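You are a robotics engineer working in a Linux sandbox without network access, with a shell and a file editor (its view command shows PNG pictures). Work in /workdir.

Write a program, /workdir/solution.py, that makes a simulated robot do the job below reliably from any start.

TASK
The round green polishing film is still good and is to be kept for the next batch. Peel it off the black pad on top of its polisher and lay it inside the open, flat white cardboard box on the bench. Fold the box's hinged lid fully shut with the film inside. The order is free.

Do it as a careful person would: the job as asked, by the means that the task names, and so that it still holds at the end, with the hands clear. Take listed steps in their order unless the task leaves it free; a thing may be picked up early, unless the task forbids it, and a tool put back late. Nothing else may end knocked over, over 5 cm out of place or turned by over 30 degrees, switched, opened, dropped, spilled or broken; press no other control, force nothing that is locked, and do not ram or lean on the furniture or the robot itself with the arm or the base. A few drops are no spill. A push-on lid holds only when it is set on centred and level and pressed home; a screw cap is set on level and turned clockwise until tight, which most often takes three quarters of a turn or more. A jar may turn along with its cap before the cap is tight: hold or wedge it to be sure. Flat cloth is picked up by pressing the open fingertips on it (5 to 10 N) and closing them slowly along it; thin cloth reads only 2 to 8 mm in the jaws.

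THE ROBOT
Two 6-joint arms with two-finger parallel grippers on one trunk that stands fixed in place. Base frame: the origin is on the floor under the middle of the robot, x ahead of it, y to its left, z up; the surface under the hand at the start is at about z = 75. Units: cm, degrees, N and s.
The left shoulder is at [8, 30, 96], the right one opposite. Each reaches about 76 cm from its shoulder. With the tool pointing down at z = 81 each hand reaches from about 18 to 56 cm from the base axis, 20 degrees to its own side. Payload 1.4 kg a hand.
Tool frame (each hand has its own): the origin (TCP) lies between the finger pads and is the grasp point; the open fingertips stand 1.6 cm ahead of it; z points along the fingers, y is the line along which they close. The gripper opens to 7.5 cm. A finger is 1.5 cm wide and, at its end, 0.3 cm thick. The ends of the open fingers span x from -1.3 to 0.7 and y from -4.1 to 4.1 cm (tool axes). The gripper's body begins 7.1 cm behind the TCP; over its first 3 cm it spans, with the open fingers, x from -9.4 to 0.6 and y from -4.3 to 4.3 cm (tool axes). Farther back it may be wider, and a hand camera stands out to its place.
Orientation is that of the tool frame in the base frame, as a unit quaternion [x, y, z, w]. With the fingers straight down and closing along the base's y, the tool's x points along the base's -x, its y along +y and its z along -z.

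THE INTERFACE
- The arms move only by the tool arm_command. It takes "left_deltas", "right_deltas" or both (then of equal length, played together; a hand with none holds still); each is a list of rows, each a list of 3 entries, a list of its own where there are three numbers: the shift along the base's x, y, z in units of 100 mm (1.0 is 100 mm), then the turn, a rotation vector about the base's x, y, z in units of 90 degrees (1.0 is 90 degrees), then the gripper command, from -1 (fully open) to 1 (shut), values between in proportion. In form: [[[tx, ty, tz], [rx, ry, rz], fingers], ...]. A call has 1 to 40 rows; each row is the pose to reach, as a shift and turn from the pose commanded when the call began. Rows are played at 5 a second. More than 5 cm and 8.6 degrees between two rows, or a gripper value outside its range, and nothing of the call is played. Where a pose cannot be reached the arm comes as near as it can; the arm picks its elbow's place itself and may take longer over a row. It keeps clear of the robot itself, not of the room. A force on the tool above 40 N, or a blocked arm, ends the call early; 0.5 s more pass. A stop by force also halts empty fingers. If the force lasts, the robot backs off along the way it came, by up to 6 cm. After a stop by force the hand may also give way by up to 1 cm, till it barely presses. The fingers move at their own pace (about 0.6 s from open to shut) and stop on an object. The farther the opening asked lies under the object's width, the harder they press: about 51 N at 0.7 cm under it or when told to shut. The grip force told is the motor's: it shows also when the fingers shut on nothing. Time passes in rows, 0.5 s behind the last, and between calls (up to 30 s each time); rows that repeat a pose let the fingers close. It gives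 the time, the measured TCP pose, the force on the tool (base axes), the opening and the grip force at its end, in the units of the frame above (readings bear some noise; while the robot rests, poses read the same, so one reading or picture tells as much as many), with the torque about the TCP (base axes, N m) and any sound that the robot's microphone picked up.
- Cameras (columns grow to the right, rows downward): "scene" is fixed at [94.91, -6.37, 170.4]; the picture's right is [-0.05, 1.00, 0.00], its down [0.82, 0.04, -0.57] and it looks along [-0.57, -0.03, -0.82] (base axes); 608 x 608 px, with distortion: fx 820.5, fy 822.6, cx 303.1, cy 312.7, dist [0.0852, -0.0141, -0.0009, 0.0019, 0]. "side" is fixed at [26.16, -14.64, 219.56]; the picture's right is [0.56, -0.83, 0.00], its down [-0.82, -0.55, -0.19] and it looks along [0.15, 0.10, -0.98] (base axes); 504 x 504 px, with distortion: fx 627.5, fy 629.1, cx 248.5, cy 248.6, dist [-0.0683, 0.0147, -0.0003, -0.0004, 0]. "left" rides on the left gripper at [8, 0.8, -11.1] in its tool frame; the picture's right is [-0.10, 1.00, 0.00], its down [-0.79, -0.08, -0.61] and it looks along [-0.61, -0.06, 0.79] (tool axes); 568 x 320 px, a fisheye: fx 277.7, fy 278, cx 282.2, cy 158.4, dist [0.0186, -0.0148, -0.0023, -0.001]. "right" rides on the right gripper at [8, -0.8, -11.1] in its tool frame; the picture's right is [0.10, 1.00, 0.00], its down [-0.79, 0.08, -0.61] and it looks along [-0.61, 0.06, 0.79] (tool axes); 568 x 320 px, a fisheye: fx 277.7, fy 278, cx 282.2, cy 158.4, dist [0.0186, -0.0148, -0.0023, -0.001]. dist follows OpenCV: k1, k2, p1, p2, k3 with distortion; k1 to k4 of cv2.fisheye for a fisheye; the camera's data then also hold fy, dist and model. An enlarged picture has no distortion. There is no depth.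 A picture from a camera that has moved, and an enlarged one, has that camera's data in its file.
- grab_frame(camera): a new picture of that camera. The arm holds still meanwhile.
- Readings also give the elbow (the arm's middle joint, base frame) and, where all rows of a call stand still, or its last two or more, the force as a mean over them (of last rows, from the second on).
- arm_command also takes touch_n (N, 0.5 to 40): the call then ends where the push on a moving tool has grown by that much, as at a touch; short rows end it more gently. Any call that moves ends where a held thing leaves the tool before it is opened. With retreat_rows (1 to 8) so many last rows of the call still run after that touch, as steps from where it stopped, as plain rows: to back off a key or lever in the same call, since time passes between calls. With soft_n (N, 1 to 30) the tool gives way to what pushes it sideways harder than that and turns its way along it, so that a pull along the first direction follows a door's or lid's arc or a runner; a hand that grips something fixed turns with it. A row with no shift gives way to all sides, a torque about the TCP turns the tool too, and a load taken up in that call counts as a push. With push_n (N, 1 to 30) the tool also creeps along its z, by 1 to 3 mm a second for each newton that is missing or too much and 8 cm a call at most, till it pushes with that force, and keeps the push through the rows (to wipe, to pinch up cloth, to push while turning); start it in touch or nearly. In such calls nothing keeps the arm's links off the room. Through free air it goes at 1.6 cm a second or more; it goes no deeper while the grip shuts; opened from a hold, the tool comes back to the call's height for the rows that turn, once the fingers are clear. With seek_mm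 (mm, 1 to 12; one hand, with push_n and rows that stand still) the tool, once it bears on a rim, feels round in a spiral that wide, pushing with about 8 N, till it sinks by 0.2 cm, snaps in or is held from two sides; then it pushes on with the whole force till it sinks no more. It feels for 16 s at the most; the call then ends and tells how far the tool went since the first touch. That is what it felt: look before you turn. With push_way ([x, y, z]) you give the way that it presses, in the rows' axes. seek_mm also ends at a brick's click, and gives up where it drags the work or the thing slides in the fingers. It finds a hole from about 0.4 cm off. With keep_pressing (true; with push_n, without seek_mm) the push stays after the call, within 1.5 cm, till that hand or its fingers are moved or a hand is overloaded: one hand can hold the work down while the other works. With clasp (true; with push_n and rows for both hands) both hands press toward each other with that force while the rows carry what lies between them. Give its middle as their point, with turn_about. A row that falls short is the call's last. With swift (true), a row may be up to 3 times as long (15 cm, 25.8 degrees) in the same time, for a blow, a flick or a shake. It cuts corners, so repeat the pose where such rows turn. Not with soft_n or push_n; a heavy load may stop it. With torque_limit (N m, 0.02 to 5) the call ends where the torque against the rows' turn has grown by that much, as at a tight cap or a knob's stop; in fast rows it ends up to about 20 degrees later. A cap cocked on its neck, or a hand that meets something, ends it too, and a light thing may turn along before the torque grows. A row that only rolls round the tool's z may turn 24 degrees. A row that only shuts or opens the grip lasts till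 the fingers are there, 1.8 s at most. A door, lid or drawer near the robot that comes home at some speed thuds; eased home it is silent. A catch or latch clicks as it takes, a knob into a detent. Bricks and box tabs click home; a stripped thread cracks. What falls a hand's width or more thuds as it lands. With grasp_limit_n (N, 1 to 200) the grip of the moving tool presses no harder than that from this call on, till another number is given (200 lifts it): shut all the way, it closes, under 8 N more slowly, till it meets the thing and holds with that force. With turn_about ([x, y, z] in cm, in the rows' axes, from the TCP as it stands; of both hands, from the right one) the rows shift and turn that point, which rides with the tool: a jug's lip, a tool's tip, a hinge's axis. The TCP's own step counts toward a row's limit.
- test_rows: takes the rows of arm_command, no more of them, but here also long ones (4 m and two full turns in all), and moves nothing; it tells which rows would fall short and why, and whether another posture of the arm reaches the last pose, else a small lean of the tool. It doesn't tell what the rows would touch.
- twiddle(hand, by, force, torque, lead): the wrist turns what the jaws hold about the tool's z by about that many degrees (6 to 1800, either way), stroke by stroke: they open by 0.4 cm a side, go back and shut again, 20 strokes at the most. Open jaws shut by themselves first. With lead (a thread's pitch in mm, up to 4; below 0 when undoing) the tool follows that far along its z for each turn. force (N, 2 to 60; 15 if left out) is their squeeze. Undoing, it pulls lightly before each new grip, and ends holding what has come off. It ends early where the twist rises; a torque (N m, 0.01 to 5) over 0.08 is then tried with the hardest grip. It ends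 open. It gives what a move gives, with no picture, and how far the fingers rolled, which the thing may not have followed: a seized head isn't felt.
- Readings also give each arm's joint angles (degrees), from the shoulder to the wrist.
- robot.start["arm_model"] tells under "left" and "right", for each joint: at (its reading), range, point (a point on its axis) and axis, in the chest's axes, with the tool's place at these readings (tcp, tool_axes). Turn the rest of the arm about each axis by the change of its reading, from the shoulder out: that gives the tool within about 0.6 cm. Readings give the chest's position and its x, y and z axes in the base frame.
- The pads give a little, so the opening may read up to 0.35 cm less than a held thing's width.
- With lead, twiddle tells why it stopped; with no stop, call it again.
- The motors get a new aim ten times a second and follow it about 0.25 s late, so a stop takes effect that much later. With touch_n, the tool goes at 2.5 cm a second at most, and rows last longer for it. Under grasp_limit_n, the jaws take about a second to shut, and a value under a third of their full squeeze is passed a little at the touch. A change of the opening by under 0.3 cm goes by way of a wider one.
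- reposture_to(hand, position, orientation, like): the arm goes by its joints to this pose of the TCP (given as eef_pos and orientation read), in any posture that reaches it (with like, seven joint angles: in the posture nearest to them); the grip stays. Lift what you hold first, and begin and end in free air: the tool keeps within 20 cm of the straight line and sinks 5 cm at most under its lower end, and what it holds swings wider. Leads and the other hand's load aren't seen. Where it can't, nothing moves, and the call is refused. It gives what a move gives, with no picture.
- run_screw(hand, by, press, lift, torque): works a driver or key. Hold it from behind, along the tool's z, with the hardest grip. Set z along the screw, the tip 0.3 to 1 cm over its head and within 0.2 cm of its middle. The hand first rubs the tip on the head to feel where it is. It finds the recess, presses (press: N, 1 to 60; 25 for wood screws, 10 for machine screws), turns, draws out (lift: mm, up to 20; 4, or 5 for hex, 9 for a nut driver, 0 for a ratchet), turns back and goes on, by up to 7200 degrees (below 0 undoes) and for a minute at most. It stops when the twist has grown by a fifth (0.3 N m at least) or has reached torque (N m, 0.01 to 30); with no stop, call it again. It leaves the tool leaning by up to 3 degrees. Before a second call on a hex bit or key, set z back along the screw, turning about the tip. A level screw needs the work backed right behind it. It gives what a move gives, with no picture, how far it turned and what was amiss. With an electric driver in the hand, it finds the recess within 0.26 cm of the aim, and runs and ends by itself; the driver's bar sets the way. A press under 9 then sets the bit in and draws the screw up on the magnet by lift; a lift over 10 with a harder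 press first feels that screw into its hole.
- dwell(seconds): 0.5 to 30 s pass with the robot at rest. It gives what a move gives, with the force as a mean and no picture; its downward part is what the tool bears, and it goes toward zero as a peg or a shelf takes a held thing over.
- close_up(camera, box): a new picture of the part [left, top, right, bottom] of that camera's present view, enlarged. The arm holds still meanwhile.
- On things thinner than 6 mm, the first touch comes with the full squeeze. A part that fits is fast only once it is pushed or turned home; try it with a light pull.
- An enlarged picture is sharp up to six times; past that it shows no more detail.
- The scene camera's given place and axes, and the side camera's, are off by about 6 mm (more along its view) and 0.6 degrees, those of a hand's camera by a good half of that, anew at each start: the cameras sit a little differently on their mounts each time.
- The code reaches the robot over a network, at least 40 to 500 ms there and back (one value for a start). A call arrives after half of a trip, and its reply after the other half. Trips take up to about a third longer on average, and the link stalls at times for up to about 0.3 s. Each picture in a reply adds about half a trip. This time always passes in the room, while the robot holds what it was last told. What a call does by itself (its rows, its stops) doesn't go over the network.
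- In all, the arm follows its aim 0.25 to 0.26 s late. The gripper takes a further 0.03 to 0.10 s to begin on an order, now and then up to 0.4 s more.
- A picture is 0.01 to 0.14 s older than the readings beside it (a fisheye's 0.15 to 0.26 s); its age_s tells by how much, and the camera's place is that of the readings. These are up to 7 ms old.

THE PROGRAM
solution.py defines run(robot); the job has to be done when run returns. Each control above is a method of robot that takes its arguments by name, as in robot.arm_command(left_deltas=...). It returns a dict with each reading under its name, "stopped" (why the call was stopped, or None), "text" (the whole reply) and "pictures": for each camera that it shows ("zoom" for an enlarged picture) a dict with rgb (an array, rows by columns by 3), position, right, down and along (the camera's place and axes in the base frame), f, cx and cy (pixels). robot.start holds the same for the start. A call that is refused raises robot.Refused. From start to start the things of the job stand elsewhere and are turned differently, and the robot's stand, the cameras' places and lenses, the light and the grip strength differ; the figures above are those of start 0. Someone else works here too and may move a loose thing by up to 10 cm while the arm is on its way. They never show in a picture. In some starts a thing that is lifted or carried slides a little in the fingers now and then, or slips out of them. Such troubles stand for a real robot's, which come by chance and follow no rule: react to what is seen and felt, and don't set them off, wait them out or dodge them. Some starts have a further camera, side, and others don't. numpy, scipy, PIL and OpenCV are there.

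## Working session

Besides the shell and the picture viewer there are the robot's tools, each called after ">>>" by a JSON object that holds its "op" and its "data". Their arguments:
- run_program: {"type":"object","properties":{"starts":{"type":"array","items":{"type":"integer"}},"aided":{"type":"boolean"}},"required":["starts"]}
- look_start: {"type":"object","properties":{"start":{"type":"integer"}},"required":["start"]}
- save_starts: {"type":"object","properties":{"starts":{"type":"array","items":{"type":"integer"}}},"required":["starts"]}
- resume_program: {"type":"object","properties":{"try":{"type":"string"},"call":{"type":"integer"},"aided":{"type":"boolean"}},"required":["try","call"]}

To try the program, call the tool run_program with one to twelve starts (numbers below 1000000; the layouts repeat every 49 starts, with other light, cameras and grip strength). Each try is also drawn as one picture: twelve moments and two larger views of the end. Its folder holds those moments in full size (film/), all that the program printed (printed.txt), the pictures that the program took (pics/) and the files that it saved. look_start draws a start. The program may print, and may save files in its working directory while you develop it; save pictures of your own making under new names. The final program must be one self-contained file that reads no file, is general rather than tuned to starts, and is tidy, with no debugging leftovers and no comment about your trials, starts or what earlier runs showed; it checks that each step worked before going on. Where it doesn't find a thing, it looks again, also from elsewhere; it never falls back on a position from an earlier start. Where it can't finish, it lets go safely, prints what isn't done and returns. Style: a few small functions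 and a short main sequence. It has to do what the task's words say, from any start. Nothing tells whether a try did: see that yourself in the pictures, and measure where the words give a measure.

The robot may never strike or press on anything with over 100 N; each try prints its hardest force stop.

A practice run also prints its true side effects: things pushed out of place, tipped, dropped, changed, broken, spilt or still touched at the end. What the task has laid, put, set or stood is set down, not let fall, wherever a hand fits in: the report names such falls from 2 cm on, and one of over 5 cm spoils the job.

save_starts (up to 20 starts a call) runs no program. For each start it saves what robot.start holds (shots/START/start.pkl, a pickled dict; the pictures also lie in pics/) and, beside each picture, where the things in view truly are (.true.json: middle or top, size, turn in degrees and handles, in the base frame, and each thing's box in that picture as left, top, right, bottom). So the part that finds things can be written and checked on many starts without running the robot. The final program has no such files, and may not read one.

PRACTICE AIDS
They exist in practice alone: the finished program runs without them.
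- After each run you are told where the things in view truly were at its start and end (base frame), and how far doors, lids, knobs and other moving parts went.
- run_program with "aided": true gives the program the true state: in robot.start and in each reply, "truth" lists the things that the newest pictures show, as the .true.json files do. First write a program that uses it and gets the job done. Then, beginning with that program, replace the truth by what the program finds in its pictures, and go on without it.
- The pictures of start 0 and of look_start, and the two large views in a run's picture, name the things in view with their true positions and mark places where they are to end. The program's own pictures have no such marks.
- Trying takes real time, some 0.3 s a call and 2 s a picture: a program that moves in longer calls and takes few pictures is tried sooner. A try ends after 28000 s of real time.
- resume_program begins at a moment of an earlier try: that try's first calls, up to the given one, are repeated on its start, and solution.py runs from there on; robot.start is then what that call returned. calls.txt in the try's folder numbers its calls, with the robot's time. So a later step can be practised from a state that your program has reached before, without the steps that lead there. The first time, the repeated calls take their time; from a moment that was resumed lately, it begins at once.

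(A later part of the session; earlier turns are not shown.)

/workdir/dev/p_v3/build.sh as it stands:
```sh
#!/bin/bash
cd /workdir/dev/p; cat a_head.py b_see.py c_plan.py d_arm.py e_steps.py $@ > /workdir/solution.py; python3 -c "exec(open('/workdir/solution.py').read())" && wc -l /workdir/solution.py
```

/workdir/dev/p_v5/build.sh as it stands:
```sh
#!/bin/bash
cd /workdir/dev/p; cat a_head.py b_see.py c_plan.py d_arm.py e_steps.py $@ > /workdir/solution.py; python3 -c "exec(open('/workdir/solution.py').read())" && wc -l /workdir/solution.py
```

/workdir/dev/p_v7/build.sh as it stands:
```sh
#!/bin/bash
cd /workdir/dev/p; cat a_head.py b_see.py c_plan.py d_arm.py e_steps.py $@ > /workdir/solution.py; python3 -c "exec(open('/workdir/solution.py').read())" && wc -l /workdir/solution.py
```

View /workdir/runs/072_start5169/film.png

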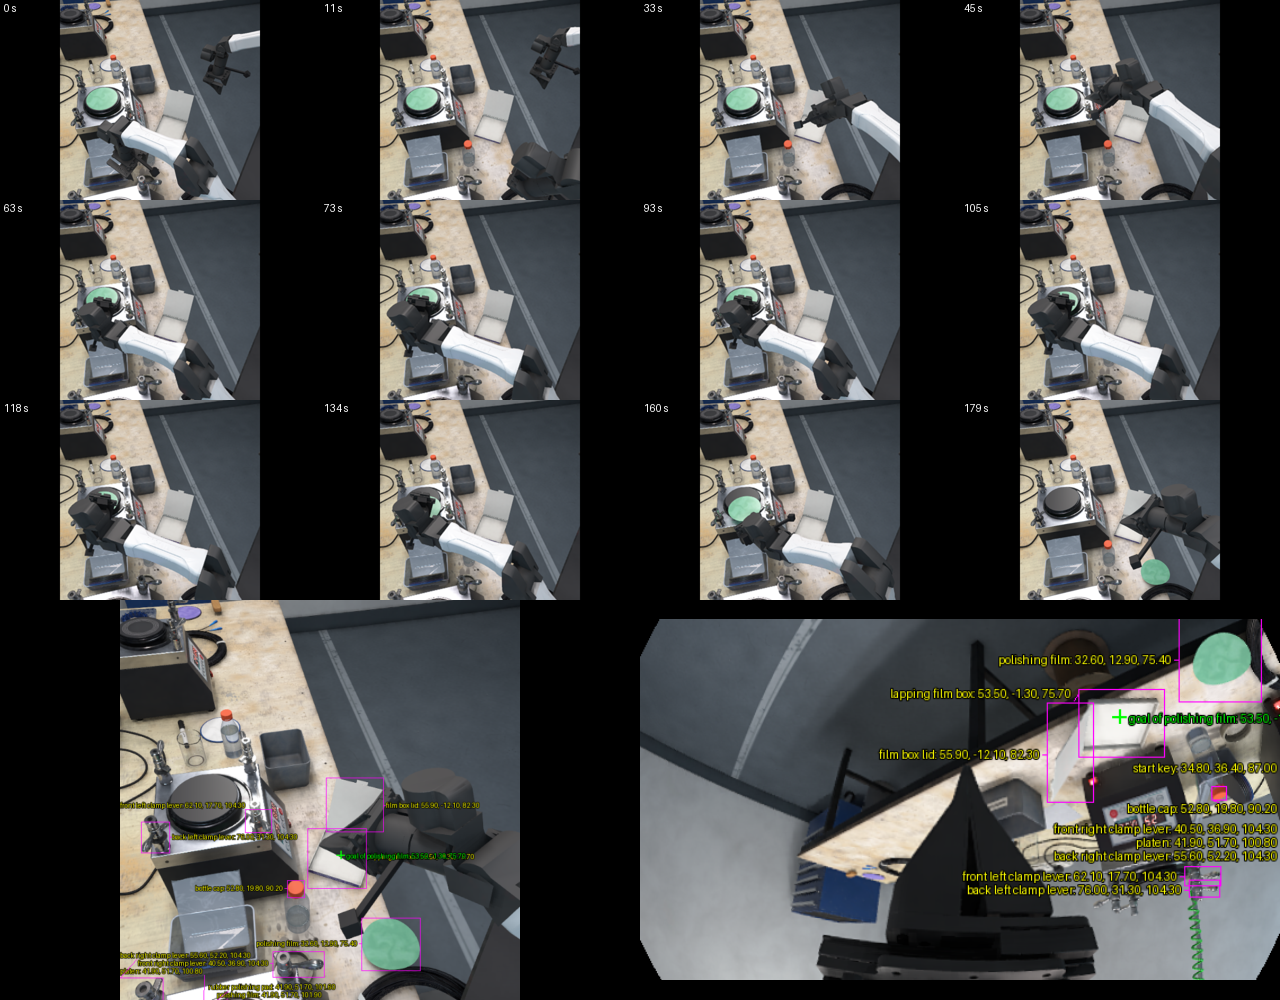

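```bash
cd /workdir; python3 -c "
from PIL import Image
ims=[Image.open('runs/072_start5169/'+n+'.png').convert('RGB') for n in ('pics/087_zoom','pics/092_zoom','film/10_160s')]
print([i.size for i in ims])
w,h=ims[2].size; ims[2]=ims[2].crop((0,int(h*.4),int(w*.45),int(h*.4)+int(w*.45)))
W=500
out=Image.new('RGB',(3*W,W))
for k,i in enumerate(ims): out.paste(i.resize((W,W),Image.LANCZOS),(k*W,0))
out.save('dev/v.png')"; sed -n 22,92p runs/072_start5169/log.txt | cut -c1-170; head -c 1500 dev/e2.py
```

```text
[(568, 568), (568, 568), (640, 400)]
   #16 on_bench -> <[54.11 -1.08 75.01] yaw -74.1 tilt [0. 0.]> 
   #16 find_box -> <[54.11 -1.08 75.01] yaw -74.1 tilt [0. 0.]> 
#17 look_out:525 l t 39.0 cmd [ 41.42  23.55 113.  ] lag [ 0.06 -0.04 -0.12] dR [ 0.1  0.6 -0.2] w 0.0 F [ 1.9 -1.8  2.2] cl 7.4 el 82
#18 look_at_pad:579 l t 44.7 cmd [ 59.59  20.24 113.9 ] lag [-0.16 -0.16  0.2 ] dR [ 0.2 -0.3 -0.4] w 0.0 F [-3.8  2.5 -2.2] cl 7.1 el 61
   #20 find_disc -> 71.26 [ 75.32  18.7  102.9 ] 
   fit_film -> <[ 76.8   18.37 102.07] yaw 0.2 tilt [-0.4  2.1]> clear 0.77 [0.78 0.77 0.76 0.77]
   #20 find_film -> <[ 76.8   18.37 102.07] yaw 0.2 tilt [-0.4  2.1]> 
   #20 sight_film -> <[ 76.8   18.37 102.07] yaw 0.2 tilt [-0.4  2.1]> 
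   #21 find_tray -> [76.71 17.67 98.67] 
   offsets [-1.   0.   0.   0.8 -0.   2.3]
   #21 calibrate -> <[ 76.38  17.26 102.11] yaw 44.2 tilt [0. 0.]> 
#22 look_at_pad:579 l t 49.2 cmd [ 59.66  20.29 114.11] lag [-0.23 -0.11  0.18] dR [ 0.1 -0.1 -0.2] w 0.0 F [-2.   0.5 -0.9] cl 7.1 el 61
   #24 find_disc -> 69.58 [ 76.38  17.26 102.11] 
   fit_film -> <[ 76.45  17.25 102.08] yaw 0.1 tilt [-0.   0.1]> clear 0.75 [0.76 0.76 0.74 0.75]
   #24 find_film -> <[ 76.45  17.25 102.08] yaw 0.1 tilt [-0.   0.1]> 
   #24 sight_film -> <[ 76.45  17.25 102.08] yaw 0.1 tilt [-0.   0.1]> 
   choose pen 1.67 reach 3.2 clear 3.1 heading -46 tilt 77 q [  7.  52.  41. 122.  51.  37.]
#25 slide_film:697 l t 56.5 cmd [ 67.25  26.31 111.11] lag [-0.19 -0.09  0.26] dR [ 0.2 -0.1 -0. ] w 0.0 F [-1.9 -0.8 -0.3] cl 4.7 el 41
#26 slide_film:698 l t 59.4 cmd [ 72.13  21.29 104.61] lag [-0.29  0.13  0.2 ] dR [ 0.1  0.3 -0.1] w 0.0 F [-9.3 -0.4 -1.6] cl 3.6 el 36
#27 slide_film:699 l t 61.3 cmd [ 72.13  21.29 103.41] lag [-0.    0.11  0.48] dR [ 0.3 -0.3 -0.2] w 0.0 F [9.2 0.8 2. ] cl 3.4 el 36
#28 slide_film:700+ l t 62.6 cmd [ 72.13  21.29 102.59] lag [0.03 0.08 0.43] dR [ 0.2 -0.5 -0.2] w 0.0 F [4.3 0.6 2.1] cl 2.8 el 39
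#29 slide_film:700+ l t 63.8 cmd [ 72.13  21.29 101.72] lag [0.27 0.11 1.26] dR [ 0.2 -1.9 -0.2] w 0.0 F [11.2  0.9  3.6] cl 2.4 el 41
#30 slide_film:701+ l t 66.0 cmd [ 70.56  22.5  101.72] lag [ 0.6  -0.38  1.22] dR [ 0.3 -2.9 -0.2] w 0.0 F [ 7.4 -0.7  2.1] cl 2.4 el 44
#31 slide_film:701+ l t 67.3 cmd [ 70.23  22.98 101.72] lag [ 0.35 -0.09 -0.12] dR [-0.1 -0.2  0.1] w 0.0 F [ 5.2  0.3 -0.4] cl 2.4 el 51
#32 slide_film:701+ l t 68.3 cmd [ 70.49  22.69 101.72] lag [-0.    0.06 -0.25] dR [0.  0.1 0.1] w 0.0 F [ 0.2  0.2 -0.6] cl 2.4 el 51
#33 slide_film:702 l t 71.2 cmd [ 70.83  22.6  107.11] lag [-0.17  0.03  0.51] dR [ 0.  -0.6 -0.1] w 0.0 F [-10.   -0.6  -3. ] cl 2.9 el 36
   cling score 0.000 
   #34 film_clings -> False 
#35 slide_film:704 l t 73.4 cmd [ 67.25  26.31 111.11] lag [ 0.41 -0.14 -0.57] dR [-0.1  0.4  0.3] w 0.0 F [7.9 0.7 2.5] cl 5.6 el 37
#36 look_at_pad:579 l t 79.3 cmd [ 59.66  20.29 114.11] lag [ 0.4  -0.1  -0.28] dR [-0.3 -0.1  0.1] w 0.0 F [ 9.3 -1.3  4.2] cl 4.7 el 42
   #38 find_disc -> 69.78 [ 75.88  17.26 102.11] 
   fit_film -> <[ 76.07  17.16 102.19] yaw -0.1 tilt [-0.1  0. ]> clear 0.76 [0.77 0.76 0.74 0.76]
   #38 find_film -> <[ 76.07  17.16 102.19] yaw -0.1 tilt [-0.1  0. ]> 
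   #38 sight_film -> <[ 76.07  17.16 102.19] yaw -0.1 tilt [-0.1  0. ]> 
   choose pen 1.30 reach 2.6 clear 2.9 heading -46 tilt 77 q [  6.  50.  39. 122.  50.  36.]
#39 slide_film:697 l t 86.8 cmd [ 67.89  25.53 111.11] lag [-0.12 -0.05  0.38] dR [ 0.4 -0.5  0.1] w 0.0 F [-5.4 -0.8 -0.8] cl 4.7 el 39
#40 slide_film:698 l t 89.7 cmd [ 72.77  20.51 104.61] lag [-0.36  0.14  0.32] dR [ 0.2 -0.1 -0.1] w 0.0 F [-2.9  1.2  0.4] cl 3.2 el 31
#41 slide_film:699 l t 91.2 cmd [ 72.77  20.51 103.41] lag [-0.15  0.12  0.54] dR [ 0.3 -0.5 -0.1] w 0.0 F [2.4 0.4 1.3] cl 2.9 el 32
#42 slide_film:700+ l t 92.8 cmd [ 72.77  20.51 102.35] lag [0.   0.14 0.66] dR [ 0.3 -0.9 -0. ] w 0.0 F [-4.8  0.1  0.1] cl 2.4 el 35
#43 slide_film:700+ l t 94.2 cmd [ 72.77  20.51 101.41] lag [0.22 0.11 1.55] dR [ 0.2 -2.3 -0.3] w 0.0 F [ 4.4 -0.6  2.7] cl 2.0 el 38
#44 slide_film:701+ l t 97.3 cmd [ 70.74  22.53 101.41] lag [ 0.55 -0.62  1.52] dR [ 0.2 -3.5 -0.5] w 0.0 F [ 7.5 -0.1  3.1] cl 2.0 el 40
#45 slide_film:701+ l t 98.8 cmd [ 70.41  23.25 101.41] lag [ 0.24 -0.16  0.23] dR [ 0. -1.  0.] w 0.0 F [ 4.3 -0.3  0.1] cl 2.1 el 50
#46 slide_film:701+ l t 100.0 cmd [ 70.72  22.79 101.41] lag [-0.12  0.11  0.42] dR [-0.1 -0.5 -0.1] w 0.0 F [-6.5 -0.7 -1.7] cl 2.1 el 50
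#47 slide_film:702 l t 103.0 cmd [ 70.96  22.64 107.11] lag [-0.2   0.12  0.45] dR [-0.1 -0.6 -0. ] w 0.0 F [-9.5 -1.3 -2.9] cl 2.5 el 35
   cling score 0.000 
   #48 film_clings -> False 
#49 slide_film:704 l t 105.1 cmd [ 67.89  25.53 111.11] lag [ 0.39 -0.01 -0.63] dR [-0.1  0.2  0.3] w 0.0 F [7.5 1.3 2.5] cl 5.6 el 36
#50 look_at_pad:579 l t 111.0 cmd [ 59.66  20.29 114.11] lag [ 0.34 -0.1  -0.5 ] dR [-0.2  0.3  0. ] w 0.0 F [ 1.5 -0.9 -0.4] cl 4.7 el 39
   #52 find_disc -> 75.41 [ 74.88  18.76 102.11] 
   fit_film -> <[ 74.7   18.71 102.17] yaw -0.0 tilt [-0.1  0. ]> clear 0.77 [0.76 0.78 0.76 0.76]
   #52 find_film -> <[ 74.7   18.71 102.17] yaw -0.0 tilt [-0.1  0. ]> 
   #52 sight_film -> <[ 74.7   18.71 102.17] yaw -0.0 tilt [-0.1  0. ]> 
   choose pen 0.92 reach 3.1 clear 3.0 heading -46 tilt 77 q [  7.  52.  41. 122.  51.  36.]
#53 slide_film:697 l t 117.8 cmd [ 67.39  26.11 111.11] lag [-0.31 -0.12  0.23] dR [0.3 0.2 0.1] w 0.0 F [-12.   -2.9  -5.1] cl 4.7 el 41
#54 slide_film:698 l t 120.8 cmd [ 72.27  21.09 104.61] lag [-0.29  0.15  0.39] dR [ 0.2  0.2 -0.1] w 0.0 F [-14.4  -0.1  -4.1] cl 3.5 el 35
#55 slide_film:699 l t 122.5 cmd [ 72.27  21.09 103.41] lag [-0.08  0.21  0.62] dR [ 0.3 -0.5  0.1] w 0.0 F [-3.6  0.1  0.8] cl 3.2 el 35
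#56 slide_film:700+ l t 124.0 cmd [ 72.27  21.09 102.43] lag [0.01 0.16 0.59] dR [ 0.2 -0.6 -0.1] w 0.0 F [-2.9  0.7  0.8] cl 2.6 el 39
#57 slide_film:700+ l t 125.4 cmd [ 72.27  21.09 101.42] lag [0.25 0.12 1.56] dR [ 0.2 -2.3 -0.3] w 0.0 F [6.1 0.1 3.4] cl 2.1 el 41
#58 slide_film:701+ l t 127.8 cmd [ 70.68  22.58 101.42] lag [ 0.66 -0.53  1.52] dR [ 0.1 -3.5 -0.5] w 0.0 F [ 9.6 -0.4  2.6] cl 2.1 el 43
#59 slide_film:701+ l t 129.3 cmd [ 70.27  23.23 101.42] lag [ 0.33 -0.11 -0.02] dR [-0.1 -0.7 -0. ] w 0.0 F [10.7  0.8  1.4] cl 2.1 el 51
#60 slide_film:701+ l t 130.5 cmd [ 70.6   22.81 101.42] lag [-0.11  0.02 -0.08] dR [-0.2 -0.  -0.2] w 0.0 F [-5.3 -0.6 -1.7] cl 2.1 el 51
#61 slide_film:702 l t 133.6 cmd [ 70.93  22.7  107.11] lag [-0.19  0.14  0.63] dR [ 0.  -0.7 -0.1] w 0.0 F [-10.2  -0.1  -3.7] cl 2.6 el 36
   cling score 0.000 
   #62 film_clings -> False 
#63 slide_film:704 l t 135.8 cmd [ 67.39  26.11 111.11] lag [ 0.35 -0.16 -0.57] dR [-0.2  0.4  0.2] w 0.0 F [ 4.9 -0.9 -0.3] cl 5.5 el 37
#64 look_at_pad:579 l t 141.6 cmd [ 59.66  20.29 114.11] lag [ 0.24  0.09 -0.46] dR [-0.4  0.3 -0.1] w 0.0 F [ 5.2 -1.1  2.7] cl 4.7 el 41
   #66 find_disc -> 65.25 [ 71.88  20.26 102.11] 
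   fit_film -> <[ 71.89  20.14 102.04] yaw 0.1 tilt [-1.9  1.1]> clear 0.67 [0.72 0.59 0.66 0.71]
   #66 find_film -> <[ 71.89  20.14 102.04] yaw 0.1 tilt [-1.9  1.1]> 
   #66 sight_film -> <[ 71.89  20.14 102.04] yaw 0.1 tilt [-1.9  1.1]> 
   #66 slide_film -> <[ 71.89  20.14 102.04] yaw 0.1 tilt [-1.9  1.1]> 
def run(robot):
    c=np.array(truth(robot.start,'polishing film')['centre'])
    a=Arm(robot,'right'); yaw=12; u=np.array([np.cos(np.radians(yaw)),np.sin(np.radians(yaw)),0])
    def shot(r=14):
        robot.grab_frame(camera='right'); o=zoom(robot,'scene',c-3*u,r); log('   film',truth(o,'polishing film'))
    a.go(a.cp+[0,0,12],tag='up')
    a.go([45,-20,105],tool(-26,0),tag='geo'); zoom(robot,'scene',a.p+[0,0,11],17)
    a.go([45,-20,105],tool(64,0),tag='geo'); zoom(robot,'scene',a.p+[0,0,11],17)
    a.go([48,-14,114],tool(yaw,45),g=1,tag='look'); shot()
    R=tool(yaw,62); tip=c-3.2*u
    p=tip-R.apply([0.5,0,1.6])
    a.go(p-6*u+[0,0,6],R,tag='pre'); 
    settle(a,p+[0,0,1.8],R,tag='above'); shot()
    for i in range(4):
        a.go(a.cp+[0,0,-0.9],step=0.3,tag='down')
    shot()
    for i in range(3):
        a.go(a.cp-1.5*u,step=0.3,tag='drag'); shot()
    a.go(a.cp+[0,0,5],step=0.5,tag='lift'); shot()
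```

View /workdir/dev/v.png

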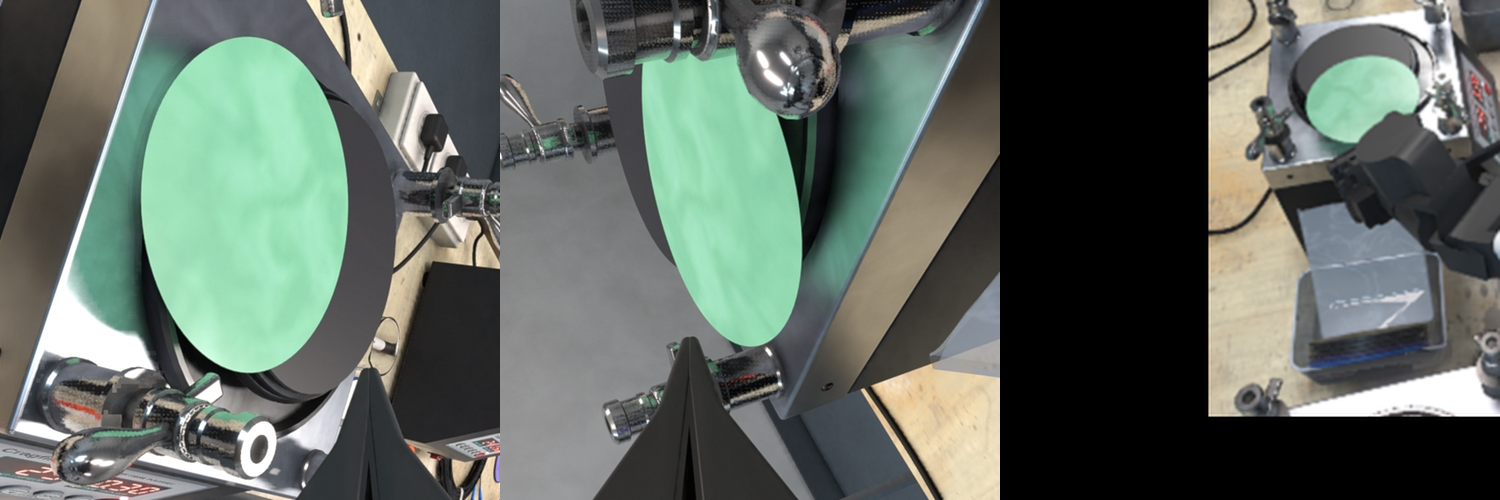

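```bash
cd /workdir/dev/p
echo "SHOTS=['arm.move(arm.aim.shifted(4 * UP), step=0.5)','arm.settle(pinch']" > z_shot.py; ./build.sh z_dbg.py z_shot.py; grep -n 'def \|^[A-Z]' ../e1.py | head; head -c 1200 ../e1.py; grep -l push_n ../*.py x_*.py
```

```text
1036 /workdir/solution.py
1:def run(robot):
def run(robot):
    c=np.array(truth(robot.start,'polishing film')['centre'])
    a=Arm(robot,'right'); d=c[:2]-[6,-30]; yaw=np.degrees(np.arctan2(d[1],d[0])); u=np.r_[d/np.linalg.norm(d),0]
    a.go(a.cp+[0,0,12],tag='up')
    R=tool(yaw,57); tip=c-4.3*u
    p=tip-R.apply([0.5,0,1.6])
    a.go(p-18*u+[0,0,16],R,tag='pre'); robot.grab_frame(camera='right')
    a.go(p-3*u+[0,0,8],R,g=gw(4),tag='pre2'); robot.grab_frame(camera='right')
    a.go(p+[0,0,3],R,tag='above'); robot.grab_frame(camera='right'); zoom(robot,'scene',c,14)
    a.go(p+[0,0,-1],step=0.3,touch_n=4,tag='touch'); robot.grab_frame(camera='right'); zoom(robot,'scene',c,14)
    a.go(n=8,push_n=7,push_way=[0,0,-1],tag='push'); robot.grab_frame(camera='right'); zoom(robot,'scene',c,14)
    a.go(g=1,n=15,hold=3,push_n=7,push_way=[0,0,-1],tag='close'); robot.grab_frame(camera='right'); o=zoom(robot,'scene',c,14); log(truth(o,'polishing film'))
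    a.go(a.cp+[0,0,3],step=0.3,tag='lift'); robot.grab_frame(camera='right'); o=zoom(robot,'scene',c,14); log(truth(o,'polishing film'))
    a.go(a.cp+[0,0,5],step=0.5,tag='lift'); robot.grab_frame(camera='right'); o=zoom(robot,'scene',c,14); log(truth(o,'polishing film'))
../e1.py
```

>>> {"op": "run_program", "data": {"starts": [5169], "aided": true}}

```text
start 5169: the program ran to its end; ended at 315 s after 146 calls; force stops 0; side effects: none; picture: runs/073_start5169/film.png
truly, at the start (base frame, cm): polishing film middle [76.9, 17.6, 101.9]; lapping film box middle [53.5, -1.3, 75.7], turned -167.0 degrees; film box lid middle [55.9, -12.1, 82.3], turned to 125.0 degrees (shut 0.0, open 125.0); bottle cap middle [52.8, 19.8, 90.2], turned -25.0 degrees; water bottle middle [52.8, 19.8, 82.8], turned -25.0 degrees; masking tape roll middle [47.4, 29.5, 76.0], turned -15.0 degrees; rubber polishing pad middle [60.2, 38.5, 81.5], turned -48.0 degrees; rubber polishing pad middle [60.5, 38.1, 81.5], turned -48.0 degrees; rubber polishing pad middle [60.9, 37.7, 81.5], turned -48.0 degrees; rubber polishing pad middle [61.3, 37.3, 81.5], turned -48.0 degrees; rubber polishing pad middle [61.7, 36.9, 81.5], turned -48.0 degrees; start key middle [34.8, 36.4, 87.0], slid to -0.0 (shut 0.0, open 0.1); mains switch middle [35.4, 33.1, 78.5], turned to 12.0 degrees (shut -12.0, open 12.0); clear plastic tub middle [63.6, 34.6, 78.7], turned -48.0 degrees; clear key middle [33.2, 38.0, 87.0], slid to -0.0 (shut 0.0, open 0.1); clear plastic bag middle [67.5, 30.6, 82.4]
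truly, at the end (base frame, cm): polishing film middle [53.8, -1.6, 75.4]; lapping film box middle [53.5, -1.3, 75.7], turned -167.0 degrees; film box lid middle [53.5, -1.2, 76.5], turned to -0.0 degrees (shut 0.0, open 125.0); front right clamp lever middle [40.5, 36.9, 104.3], turned to 112.0 degrees (shut 0.0, open 115.0); front left clamp lever middle [28.3, 49.6, 104.3], turned to 115.0 degrees (shut 0.0, open 115.0); jog key middle [31.6, 39.6, 87.0], slid to -0.0 (shut 0.0, open 0.1); clear key middle [33.2, 38.0, 87.0], slid to -0.0 (shut 0.0, open 0.1); down key middle [30.1, 41.2, 87.0], slid to -0.0 (shut 0.0, open 0.1); start key middle [34.8, 36.4, 87.0], slid to -0.0 (shut 0.0, open 0.1); up key middle [28.5, 42.8, 87.0], slid to -0.0 (shut 0.0, open 0.1); mode key middle [26.9, 44.4, 87.0], slid to -0.0 (shut 0.0, open 0.1); polishing film middle [41.9, 51.7, 101.9]; rubber polishing pad middle [41.9, 51.7, 101.6], turned -45.0 degrees; platen middle [41.9, 51.7, 100.8], turned to 0.0 degrees (shut 0.0, open 360.0); mains switch middle [35.4, 33.1, 78.5], turned to 12.0 degrees (shut -12.0, open 12.0); short-tailed cable coil middle [17.7, 28.0, 76.1], turned -45.0 degrees
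truly, parts that move: film box lid turns from 0 (shut) to 125 (open) degrees: 125 at the start, -0 to 125 on the way, -0 at the end; start key slides from 0 (shut) to 1 (open) mm: -0 at the start, -0 to -0 on the way, -0 at the end; mains switch turns from -12 (shut) to 12 (open) degrees: 12 at the start, 12 to 12 on the way, 12 at the end; clear key slides from 0 (shut) to 1 (open) mm: -0 at the start, -0 to -0 on the way, -0 at the end; front right clamp lever turns from 0 (shut) to 115 (open) degrees: 112 at the start, 0 to 112 on the way, 112 at the end; jog key slides from 0 (shut) to 1 (open) mm: -0 at the start, -0 to -0 on the way, -0 at the end; down key slides from 0 (shut) to 1 (open) mm: -0 at the start, -0 to -0 on the way, -0 at the end; front left clamp lever turns from 0 (shut) to 115 (open) degrees: 115 at the start, 0 to 115 on the way, 115 at the end
Done: the film lies in the box and the lid is shut.
```

```bash
cd /workdir; grep -E 'sight_film|choose|TRUE|peel_film|look_out|look_down' runs/073_start5169/log.txt | cut -c1-190 | sed -n 8,50p; echo; echo widths after pinch; for f in runs/0{38,40,48,63,71,72}_*/log.txt; do awk -v f=$f '/peel_film ->/{p=1} p&&/look_out|look_down|lay_film:/&&/ w /{for(i=1;i<=NF;i++) if($i=="w"){printf "%s ", $(i+1)}} /let_go/{exit}' $f | tr ' ' '\n' | uniq | tr '\n' ' '; echo; done | sort | uniq -c | sort -rn | head -20
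```

```text
#17 look_out:525 l t 39.2 cmd [ 41.41  23.53 113.  ] lag [ 0.04 -0.1  -0.1 ] dR [-0.   0.5  0. ] w 0.0 F [2.4 0.5 2.8] cl 7.4 el 82
   #20 sight_film -> <[ 76.84  18.34 102.04] yaw 0.4 tilt [-0.4  2.1]> TRUE film [76.9, 17.6, 101.9] top 101.9 box [53.5, -1.3, 75.7] yaw -167.0 tilt 0 hinge -78 lid 125.0
   #21 calibrate -> <[ 76.37  17.22 102.08] yaw 44.2 tilt [0. 0.]> TRUE film [76.9, 17.6, 101.9] top 101.9 box [53.5, -1.3, 75.7] yaw -167.0 tilt 0 hinge -78 lid 125.0
   #24 sight_film -> <[ 76.4   17.25 102.07] yaw 0.8 tilt [0.1 0.1]> TRUE film [76.9, 17.6, 101.9] top 101.9 box [53.5, -1.3, 75.7] yaw -167.0 tilt 0 hinge -78 lid 125.0
   choose pen 1.69 reach 3.3 clear 3.2 heading -46 tilt 77 q [  7.  52.  42. 122.  51.  37.]
   cling score 0.000 TRUE film [76.8, 18.3, 101.9] top 101.9 box [53.5, -1.3, 75.7] yaw -167.0 tilt 0 hinge -78 lid 125.0
   #38 sight_film -> <[ 76.17  17.53 102.19] yaw -0.3 tilt [0.  0.1]> TRUE film [76.8, 18.3, 101.9] top 101.9 box [53.5, -1.3, 75.7] yaw -167.0 tilt 0 hinge -78 lid 125.0
   choose pen 1.32 reach 2.7 clear 3.0 heading -46 tilt 77 q [  6.  51.  39. 122.  50.  36.]
   cling score 0.000 TRUE film [75.6, 19.8, 101.9] top 101.9 box [53.5, -1.3, 75.7] yaw -167.0 tilt 0 hinge -78 lid 125.0
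   #53 sight_film -> <[ 74.96  19.07 102.12] yaw -0.1 tilt [-0.1  0.2]> TRUE film [75.6, 19.8, 101.9] top 101.9 box [53.5, -1.3, 75.7] yaw -167.0 tilt 0 hinge -78 lid 125.0
   choose pen 0.92 reach 3.1 clear 3.1 heading -46 tilt 77 q [  7.  52.  41. 122.  51.  37.]
   cling score 0.000 TRUE film [73.0, 20.8, 101.9] top 101.9 box [53.5, -1.3, 75.7] yaw -167.0 tilt 0 hinge -78 lid 125.0
   #69 sight_film -> <[ 72.41  20.08 102.07] yaw 2.3 tilt [-1.2  0.8]> TRUE film [73.0, 20.8, 101.9] top 101.9 box [53.5, -1.3, 75.7] yaw -167.0 tilt 0 hinge -78 lid 125.0
   #69 slide_film -> <[ 72.41  20.08 102.07] yaw 2.3 tilt [-1.2  0.8]> TRUE film [73.0, 20.8, 101.9] top 101.9 box [53.5, -1.3, 75.7] yaw -167.0 tilt 0 hinge -78 lid 125.0
   choose pen 1.50 reach 4.5 clear 1.7 heading -36 tilt 66 q [ 14.  59.  47. 136.  44. -65.]
#70 peel_film:725 l t 149.9 cmd [ 60.76  28.49 112.87] lag [-0.16 -0.11  0.17] dR [ 0.6 -0.2  0.1] w 0.0 F [-6.9 -3.3 -3.2] cl 3.8 el 47
#71 peel_film:726 l t 152.0 cmd [ 63.6   26.44 106.87] lag [-0.3   0.21  0.78] dR [ 0.1 -0.7 -0.1] w 0.0 F [0.4 0.4 1.7] cl 4.3 el 49
   #73 sight_film -> <[ 73.11  19.5  101.54] yaw 0.1 tilt [-0.7  1.2]> TRUE film [73.0, 20.8, 101.9] top 101.9 box [53.5, -1.3, 75.7] yaw -167.0 tilt 0 hinge -78 lid 125.0
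#74 peel_film:730+ l t 155.6 cmd [ 65.52  24.98 102.34] lag [-0.23  0.1   1.  ] dR [ 0.1 -0.9 -0.1] w 2.2 F [-0.1  0.5  2.4] cl 1.2 el 55
#75 peel_film:730+ l t 156.8 cmd [ 65.75  24.88 101.34] lag [-0.22  0.13  0.47] dR [-0.1 -0.3 -0.2] w 2.2 F [-3.4 -1.3 -0.6] cl 0.6 el 57
#76 peel_film:730+ l t 157.9 cmd [ 65.74  24.85 101.87] lag [-0.09  0.15  0.07] dR [-0.2  0.  -0.1] w 2.2 F [ 0.5  0.1 -0.9] cl 0.8 el 57
#77 peel_film:730+ l t 158.7 cmd [ 65.62  24.83 102.26] lag [ 0.03  0.17 -0.33] dR [-0.4  0.4  0. ] w 2.2 F [ 0.8  0.6 -0.8] cl 1.2 el 57
#78 peel_film:731+ l t 160.5 cmd [ 67.95  23.22 102.34] lag [-0.22  0.17  0.62] dR [ 0.5 -0.9 -0.1] w 2.2 F [-8.8 -0.9 -0.9] cl 1.5 el 47
      snap TRUE film [73.0, 20.8, 101.9] top 101.9 box [53.5, -1.3, 75.7] yaw -167.0 tilt 0 hinge -78 lid 125.0
#81 peel_film:731+ l t 161.9 cmd [ 68.17  23.06 101.72] lag [-0.08  0.22  0.59] dR [ 0.3 -0.7 -0.2] w 2.2 F [-13.3  -1.1  -1.9] cl 1.7 el 46
      snap TRUE film [73.0, 20.8, 101.9] top 101.9 box [53.5, -1.3, 75.7] yaw -167.0 tilt 0 hinge -78 lid 125.0
#84 peel_film:733 l t 164.0 cmd [ 68.17  23.06 101.72] lag [-0.07  0.23  0.64] dR [ 0.1 -0.7 -0.1] w 0.16 F [-4.9 -0.2 -0.1] cl 2.5 el 46
#85 peel_film:735 l t 166.5 cmd [ 68.17  23.06 105.72] lag [-0.1   0.2   0.53] dR [ 0.2 -0.8 -0.1] w 0.16 F [-7.9 -1.1 -3.1] cl 2.9 el 37
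      snap TRUE film [72.9, 20.9, 103.6] top 106.2 box [53.5, -1.3, 75.7] yaw -167.0 tilt 0 hinge -78 lid 125.0
#88 peel_film:736 l t 169.8 cmd [ 60.76  28.49 112.87] lag [ 0.31 -0.03 -0.51] dR [-0.1  0.4  0.3] w 0.16 F [4.7 0.7 1.4] cl 4.9 el 39
   #88 peel_film -> [ 73.11  19.5  101.54] [ 0.14 -1.8   6.08] TRUE film [41.9, 51.7, 101.9] top 101.9 box [53.5, -1.3, 75.7] yaw -167.0 tilt 0 hinge -78 lid 125.0
#90 look_out:525 l t 180.5 cmd [ 41.42  23.57 113.  ] lag [0.17 0.05 0.07] dR [-0.7  0.4  0.3] w 0.13 F [ 2.5 -1.   3.2] cl 3.2 el 48
#91 look_down:531 l t 184.9 cmd [ 47.67  13.01 104.  ] lag [-0.    0.13  0.19] dR [-0.1 -0.8  0.3] w 0.13 F [-6.4  4.5 -4.5] cl 7.3 el 81
   #94 on_bench -> <[53.   -1.45 74.93] yaw -76.8 tilt [0. 0.]> TRUE film [51.4, 12.8, 98.1] top 103.7 box [53.5, -1.3, 75.7] yaw -167.0 tilt 0 hinge -78 lid 125.0
   #94 find_box -> <[53.   -1.45 74.93] yaw -76.8 tilt [0. 0.]> TRUE film [51.4, 12.8, 98.1] top 103.7 box [53.5, -1.3, 75.7] yaw -167.0 tilt 0 hinge -78 lid 125.0
   choose pen 0.90 reach 4.2 clear 3.2 heading -17 tilt 30 q [-42.  45.  45. 152. -12.  68.]
   #99 on_bench -> <[52.89 -2.15 75.05] yaw -77.9 tilt [0. 0.]> TRUE film [55.8, -0.7, 81.1] top 86.9 box [53.5, -1.3, 75.7] yaw -167.0 tilt 0 hinge -78 lid 125.0
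   #105 on_bench -> <[52.96 -2.18 75.07] yaw -77.8 tilt [0. 0.]> TRUE film [54.9, -1.5, 80.0] top 85.3 box [53.5, -1.3, 75.7] yaw -167.0 tilt 0 hinge -78 lid 125.0
   #110 on_bench -> <[52.88 -2.22 74.97] yaw -77.9 tilt [0. 0.]> TRUE film [54.3, -1.2, 76.9] top 81.3 box [53.5, -1.3, 75.7] yaw -167.0 tilt 0 hinge -78 lid 125.0 inbox [0.07 0.8  1.2 ]
   #114 on_bench -> <[52.93 -2.26 74.97] yaw -78.1 tilt [0. 0.]> TRUE film [54.2, -1.2, 75.9] top 78.1 box [53.5, -1.3, 75.7] yaw -167.0 tilt 0 hinge -77 lid 125.0 inbox [0.06 0.7  0.2 ]
   #121 lay_film -> <[52.93 -2.26 74.97] yaw -78.1 tilt [0. 0.]> TRUE film [53.9, -1.5, 75.4] top 75.4 box [53.5, -1.3, 75.7] yaw -167.0 tilt 0 hinge -77 lid 125.0 inbox [ 0.29  0.34 -0.3 ]
   #123 sight_filled_box -> <[53.15 -1.94 75.01] yaw -78.0 tilt [ 0.2 -0.2]> [0.38 0.27 0.  ] TRUE film [53.9, -1.5, 75.4] top 75.4 box [53.5, -1.3, 75.7] yaw -167.0 tilt 0 hinge -77 lid 125
   #123 on_bench -> <[53.16 -1.95 75.  ] yaw -78.0 tilt [0. 0.]> TRUE film [53.9, -1.5, 75.4] top 75.4 box [53.5, -1.3, 75.7] yaw -167.0 tilt 0 hinge -77 lid 125.0 inbox [ 0.29  0.34 -0.3 ]

widths after pinch
     20 0.14 
     12 0.13 
     10 0.15 
      9 0.16 
      7 0.17 
      2 0.11 
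      1 0.18 
      1 0.13 0.12 
      1 0.12 
      1 0.11 0.13 
      1 0.0 
      1 
```

```bash
cd /workdir/dev/p; cat t_warp.py; cat z_res.py; cat res.sh; cat /workdir/runs/072_start5169/states.txt | cut -c1-150; cat /workdir/runs/072_start5169/pics/092_zoom.json | head -c 900; echo; for d in /workdir/runs/*; do if [ -f $d/log.txt ] && grep -q 'lay_film ->.*TRUE' $d/log.txt; then echo -n "${d##*/} "; fi; done
```

```text
import json,numpy as np
from PIL import Image
exec(open('/workdir/dev/solution_v7_clean.py').read())
np.set_printoptions(precision=2,suppress=True)
def load(d,n):
    j=json.load(open(f'{d}/{n}.json')); j['rgb']=np.array(Image.open(f'{d}/{n}.png').convert('RGB')); return j
d='/workdir/runs/064_start4026/pics'
print({k:v for k,v in load(d,'030_zoom').items() if k!='rgb'})
for n in ['026_zoom','030_zoom','048_zoom','078_zoom','094_zoom','098_zoom','110_zoom','115_zoom','129_zoom','133_zoom','145_zoom','149_zoom']:
    v=View(load(d,n))
    score,disc=find_disc(v,np.array([70,-7,102]),7,102+np.linspace(-6,6,13))
    normals=np.array([way(a) for a in range(0,360,6)])
    film,clear=fit_outline(v,v.filmy,level(disc),FILM_R*normals,np.cross(UP,normals)*.3,2,False)
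    print(n,'eye',v.eye,'film',film.p,'tilt',np.degrees(film.R.apply(UP)[:2]),'clear %.2f'%clear.mean())
STATE={'call': 21, 'name': 'slide_film', 'side': -1, 'opening': 0, 'offsets': [-0.008267703384733361, 0.010259008345699178, 0.002435478004146872, -0.015794805696810132, -0.026023018168408782, 0.07781804877411289], 'mount': [[-0.14123152847715528, 0.11579484030893683, -0.3313584760229241], [-0.0050123096063585115, 0.0033742600699487035, -0.0005112514550855152, 0.9999816147026604]], 'sent': [[56.33430094040494, -9.015736548225222, 113.50793553595261], [-0.6686371008116405, 0.5424723150039544, -0.3401510016732769, 0.37808135491335865]], 'sightings': [[[0.5848299157289809, 1.4536666549152506, 1.4228808356765805, 2.5064107504628725, 0.07950178020236698, -1.4711134719406358], [[0.18190457802754167, 20.693409516373606, 21.15129280727541], [0.3813605785996349, -0.8573297620172944, 0.29780937470213364, 0.17566833689952627]], [0.0, 0.0, 75.0], [1000000000.0, 1000000000.0, 0.4931833877155606, 2.724174363888286]], [[0.5847940291662546, 1.235417290550309, 1.0632511424086286, 2.290512916016772, 0.36889303922771144, -1.413528867068039], [[-4.091751963076344, 2.2875361494379547, 20.694408467824964], [0.6517221715868827, -0.5573277719252392, 0.3165573284199175, 0.40550637914411547]], [72.01908154671469, -1.7772036129048887, 101.9], [0.9, 0.9, 0.9, 0.4]]], 'args': [[[72.2356251297942, -1.6480831335895436, 102.2244090396307], [0.0, 0.0, -0.012335605376961982, 0.9999239135254161]]]}
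PAD=[[72.2356251297942, -1.6480831335895436, 102.2244090396307], [0.0, 0.0, -0.012335605376961982, 0.9999239135254161]]
SHOTS=[]
def shots(arm,tag):
    log('SHOT',tag,tru())
    arm.robot.close_up(camera=arm.name,box=[184,40,384,240])
    for cam,v in CAMS.items():
        X=arm.pose.out(TIP); u,w=v.pixels(X); Q=8*v.focal[0]/np.linalg.norm(X-v.eye); n=v.grey.shape[0]
        arm.robot.close_up(camera=cam,box=[int(max(0,u-Q)),int(max(0,w-Q)),int(min(n,u+Q)),int(min(n,w+Q))])
    log('SHOT',tag,tru())
CAMS={}
def experiment(arm,pad,_):
    PADS.append(pad)
    arm.sent=Frame(arm.reading.p-[0.77,-0.03,1.33],Rot.from_rotvec([1.5,-2.3,-0.2],degrees=True).inv()*arm.reading.R)
    for cam in ('scene','side'): CAMS[cam]=View(arm.robot.grab_frame(camera=cam)['pictures'][cam])
    shots(arm,'pressed')
    arm.move(arm.aim.shifted([0.7,0,4]),step=.5); shots(arm,'lifted')
    arm.grip(1.0); shots(arm,'opened')
    arm.grip(3.0); shots(arm,'wide')

def _run(robot):
    arm,args=undump(robot,STATE); NCALL[0]=STATE["call"]; experiment(arm,unfl(PAD),*args)
#!/bin/bash
# res.sh RUN NAME experiment.py [index] : builds a solution that resumes at that step
cd /workdir/dev/p; python3 - "$@" <<'P'
import sys,json
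S=[json.loads(l) for l in open('/workdir/runs/%s/states.txt'%sys.argv[1])]
d=[s for s in S if s['name']==sys.argv[2]][int(sys.argv[4]) if len(sys.argv)>4 else 0]
pad=[s for s in S if s['name'] in ('slide_film','peel_film')][0]['args'][0]
open('z_res.py','w').write('STATE=%r\nPAD=%r\n'%(d,pad)+open(sys.argv[3]).read()+'\ndef _run(robot):\n    arm,args=undump(robot,STATE); NCALL[0]=STATE["call"]; experiment(arm,unfl(PAD),*args)\n')
print('resume at call',d['call'])
P
./build.sh z_dbg.py z_opt.py z_res.py
{"call": 12, "name": "find_box", "side": 1, "opening": 0, "offsets": [0.0, 0.0, 0.0, 0.0, 0.0, 0.0], "mount": [[0.04052159257122354, -0.07672801185126
{"call": 21, "name": "peel_film", "side": 1, "opening": 0, "offsets": [-0.017533266279724985, 0.0006490864782016941, 0.0004822111764162236, 0.01347696
{"call": 21, "name": "slide_film", "side": 1, "opening": 0, "offsets": [-0.017533266279724985, 0.0006490864782016941, 0.0004822111764162236, 0.0134769
{"call": 79, "name": "lay_film", "side": 1, "opening": 0, "offsets": [-0.017533266279724985, 0.0006490864782016941, 0.0004822111764162236, 0.013476961
{"position": [49.43, 19.86, 111.65], "right": [-0.3505, 0.1797, -0.9191], "down": [-0.2931, 0.911, 0.2899], "along": [0.8895, 0.371, -0.2667], "f": 720.6, "cx": 213.8, "cy": 475.0, "age_s": 0.166}
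015_start0 015_start7 016_start0 016_start13 016_start16 016_start19 020_start10 020_start19 021_start17 021_start19 021_start22 021_start23 021_start24 021_start46 025_start0 025_start15 025_start16 025_start28 025_start34 025_start40 025_start47 025_start5 030_start28 031_start50 031_start51 031_start52 031_start58 031_start61 031_start70 031_start74 031_start79 031_start84 031_start86 031_start90 031_start93 056_start2010 073_start5169 
```

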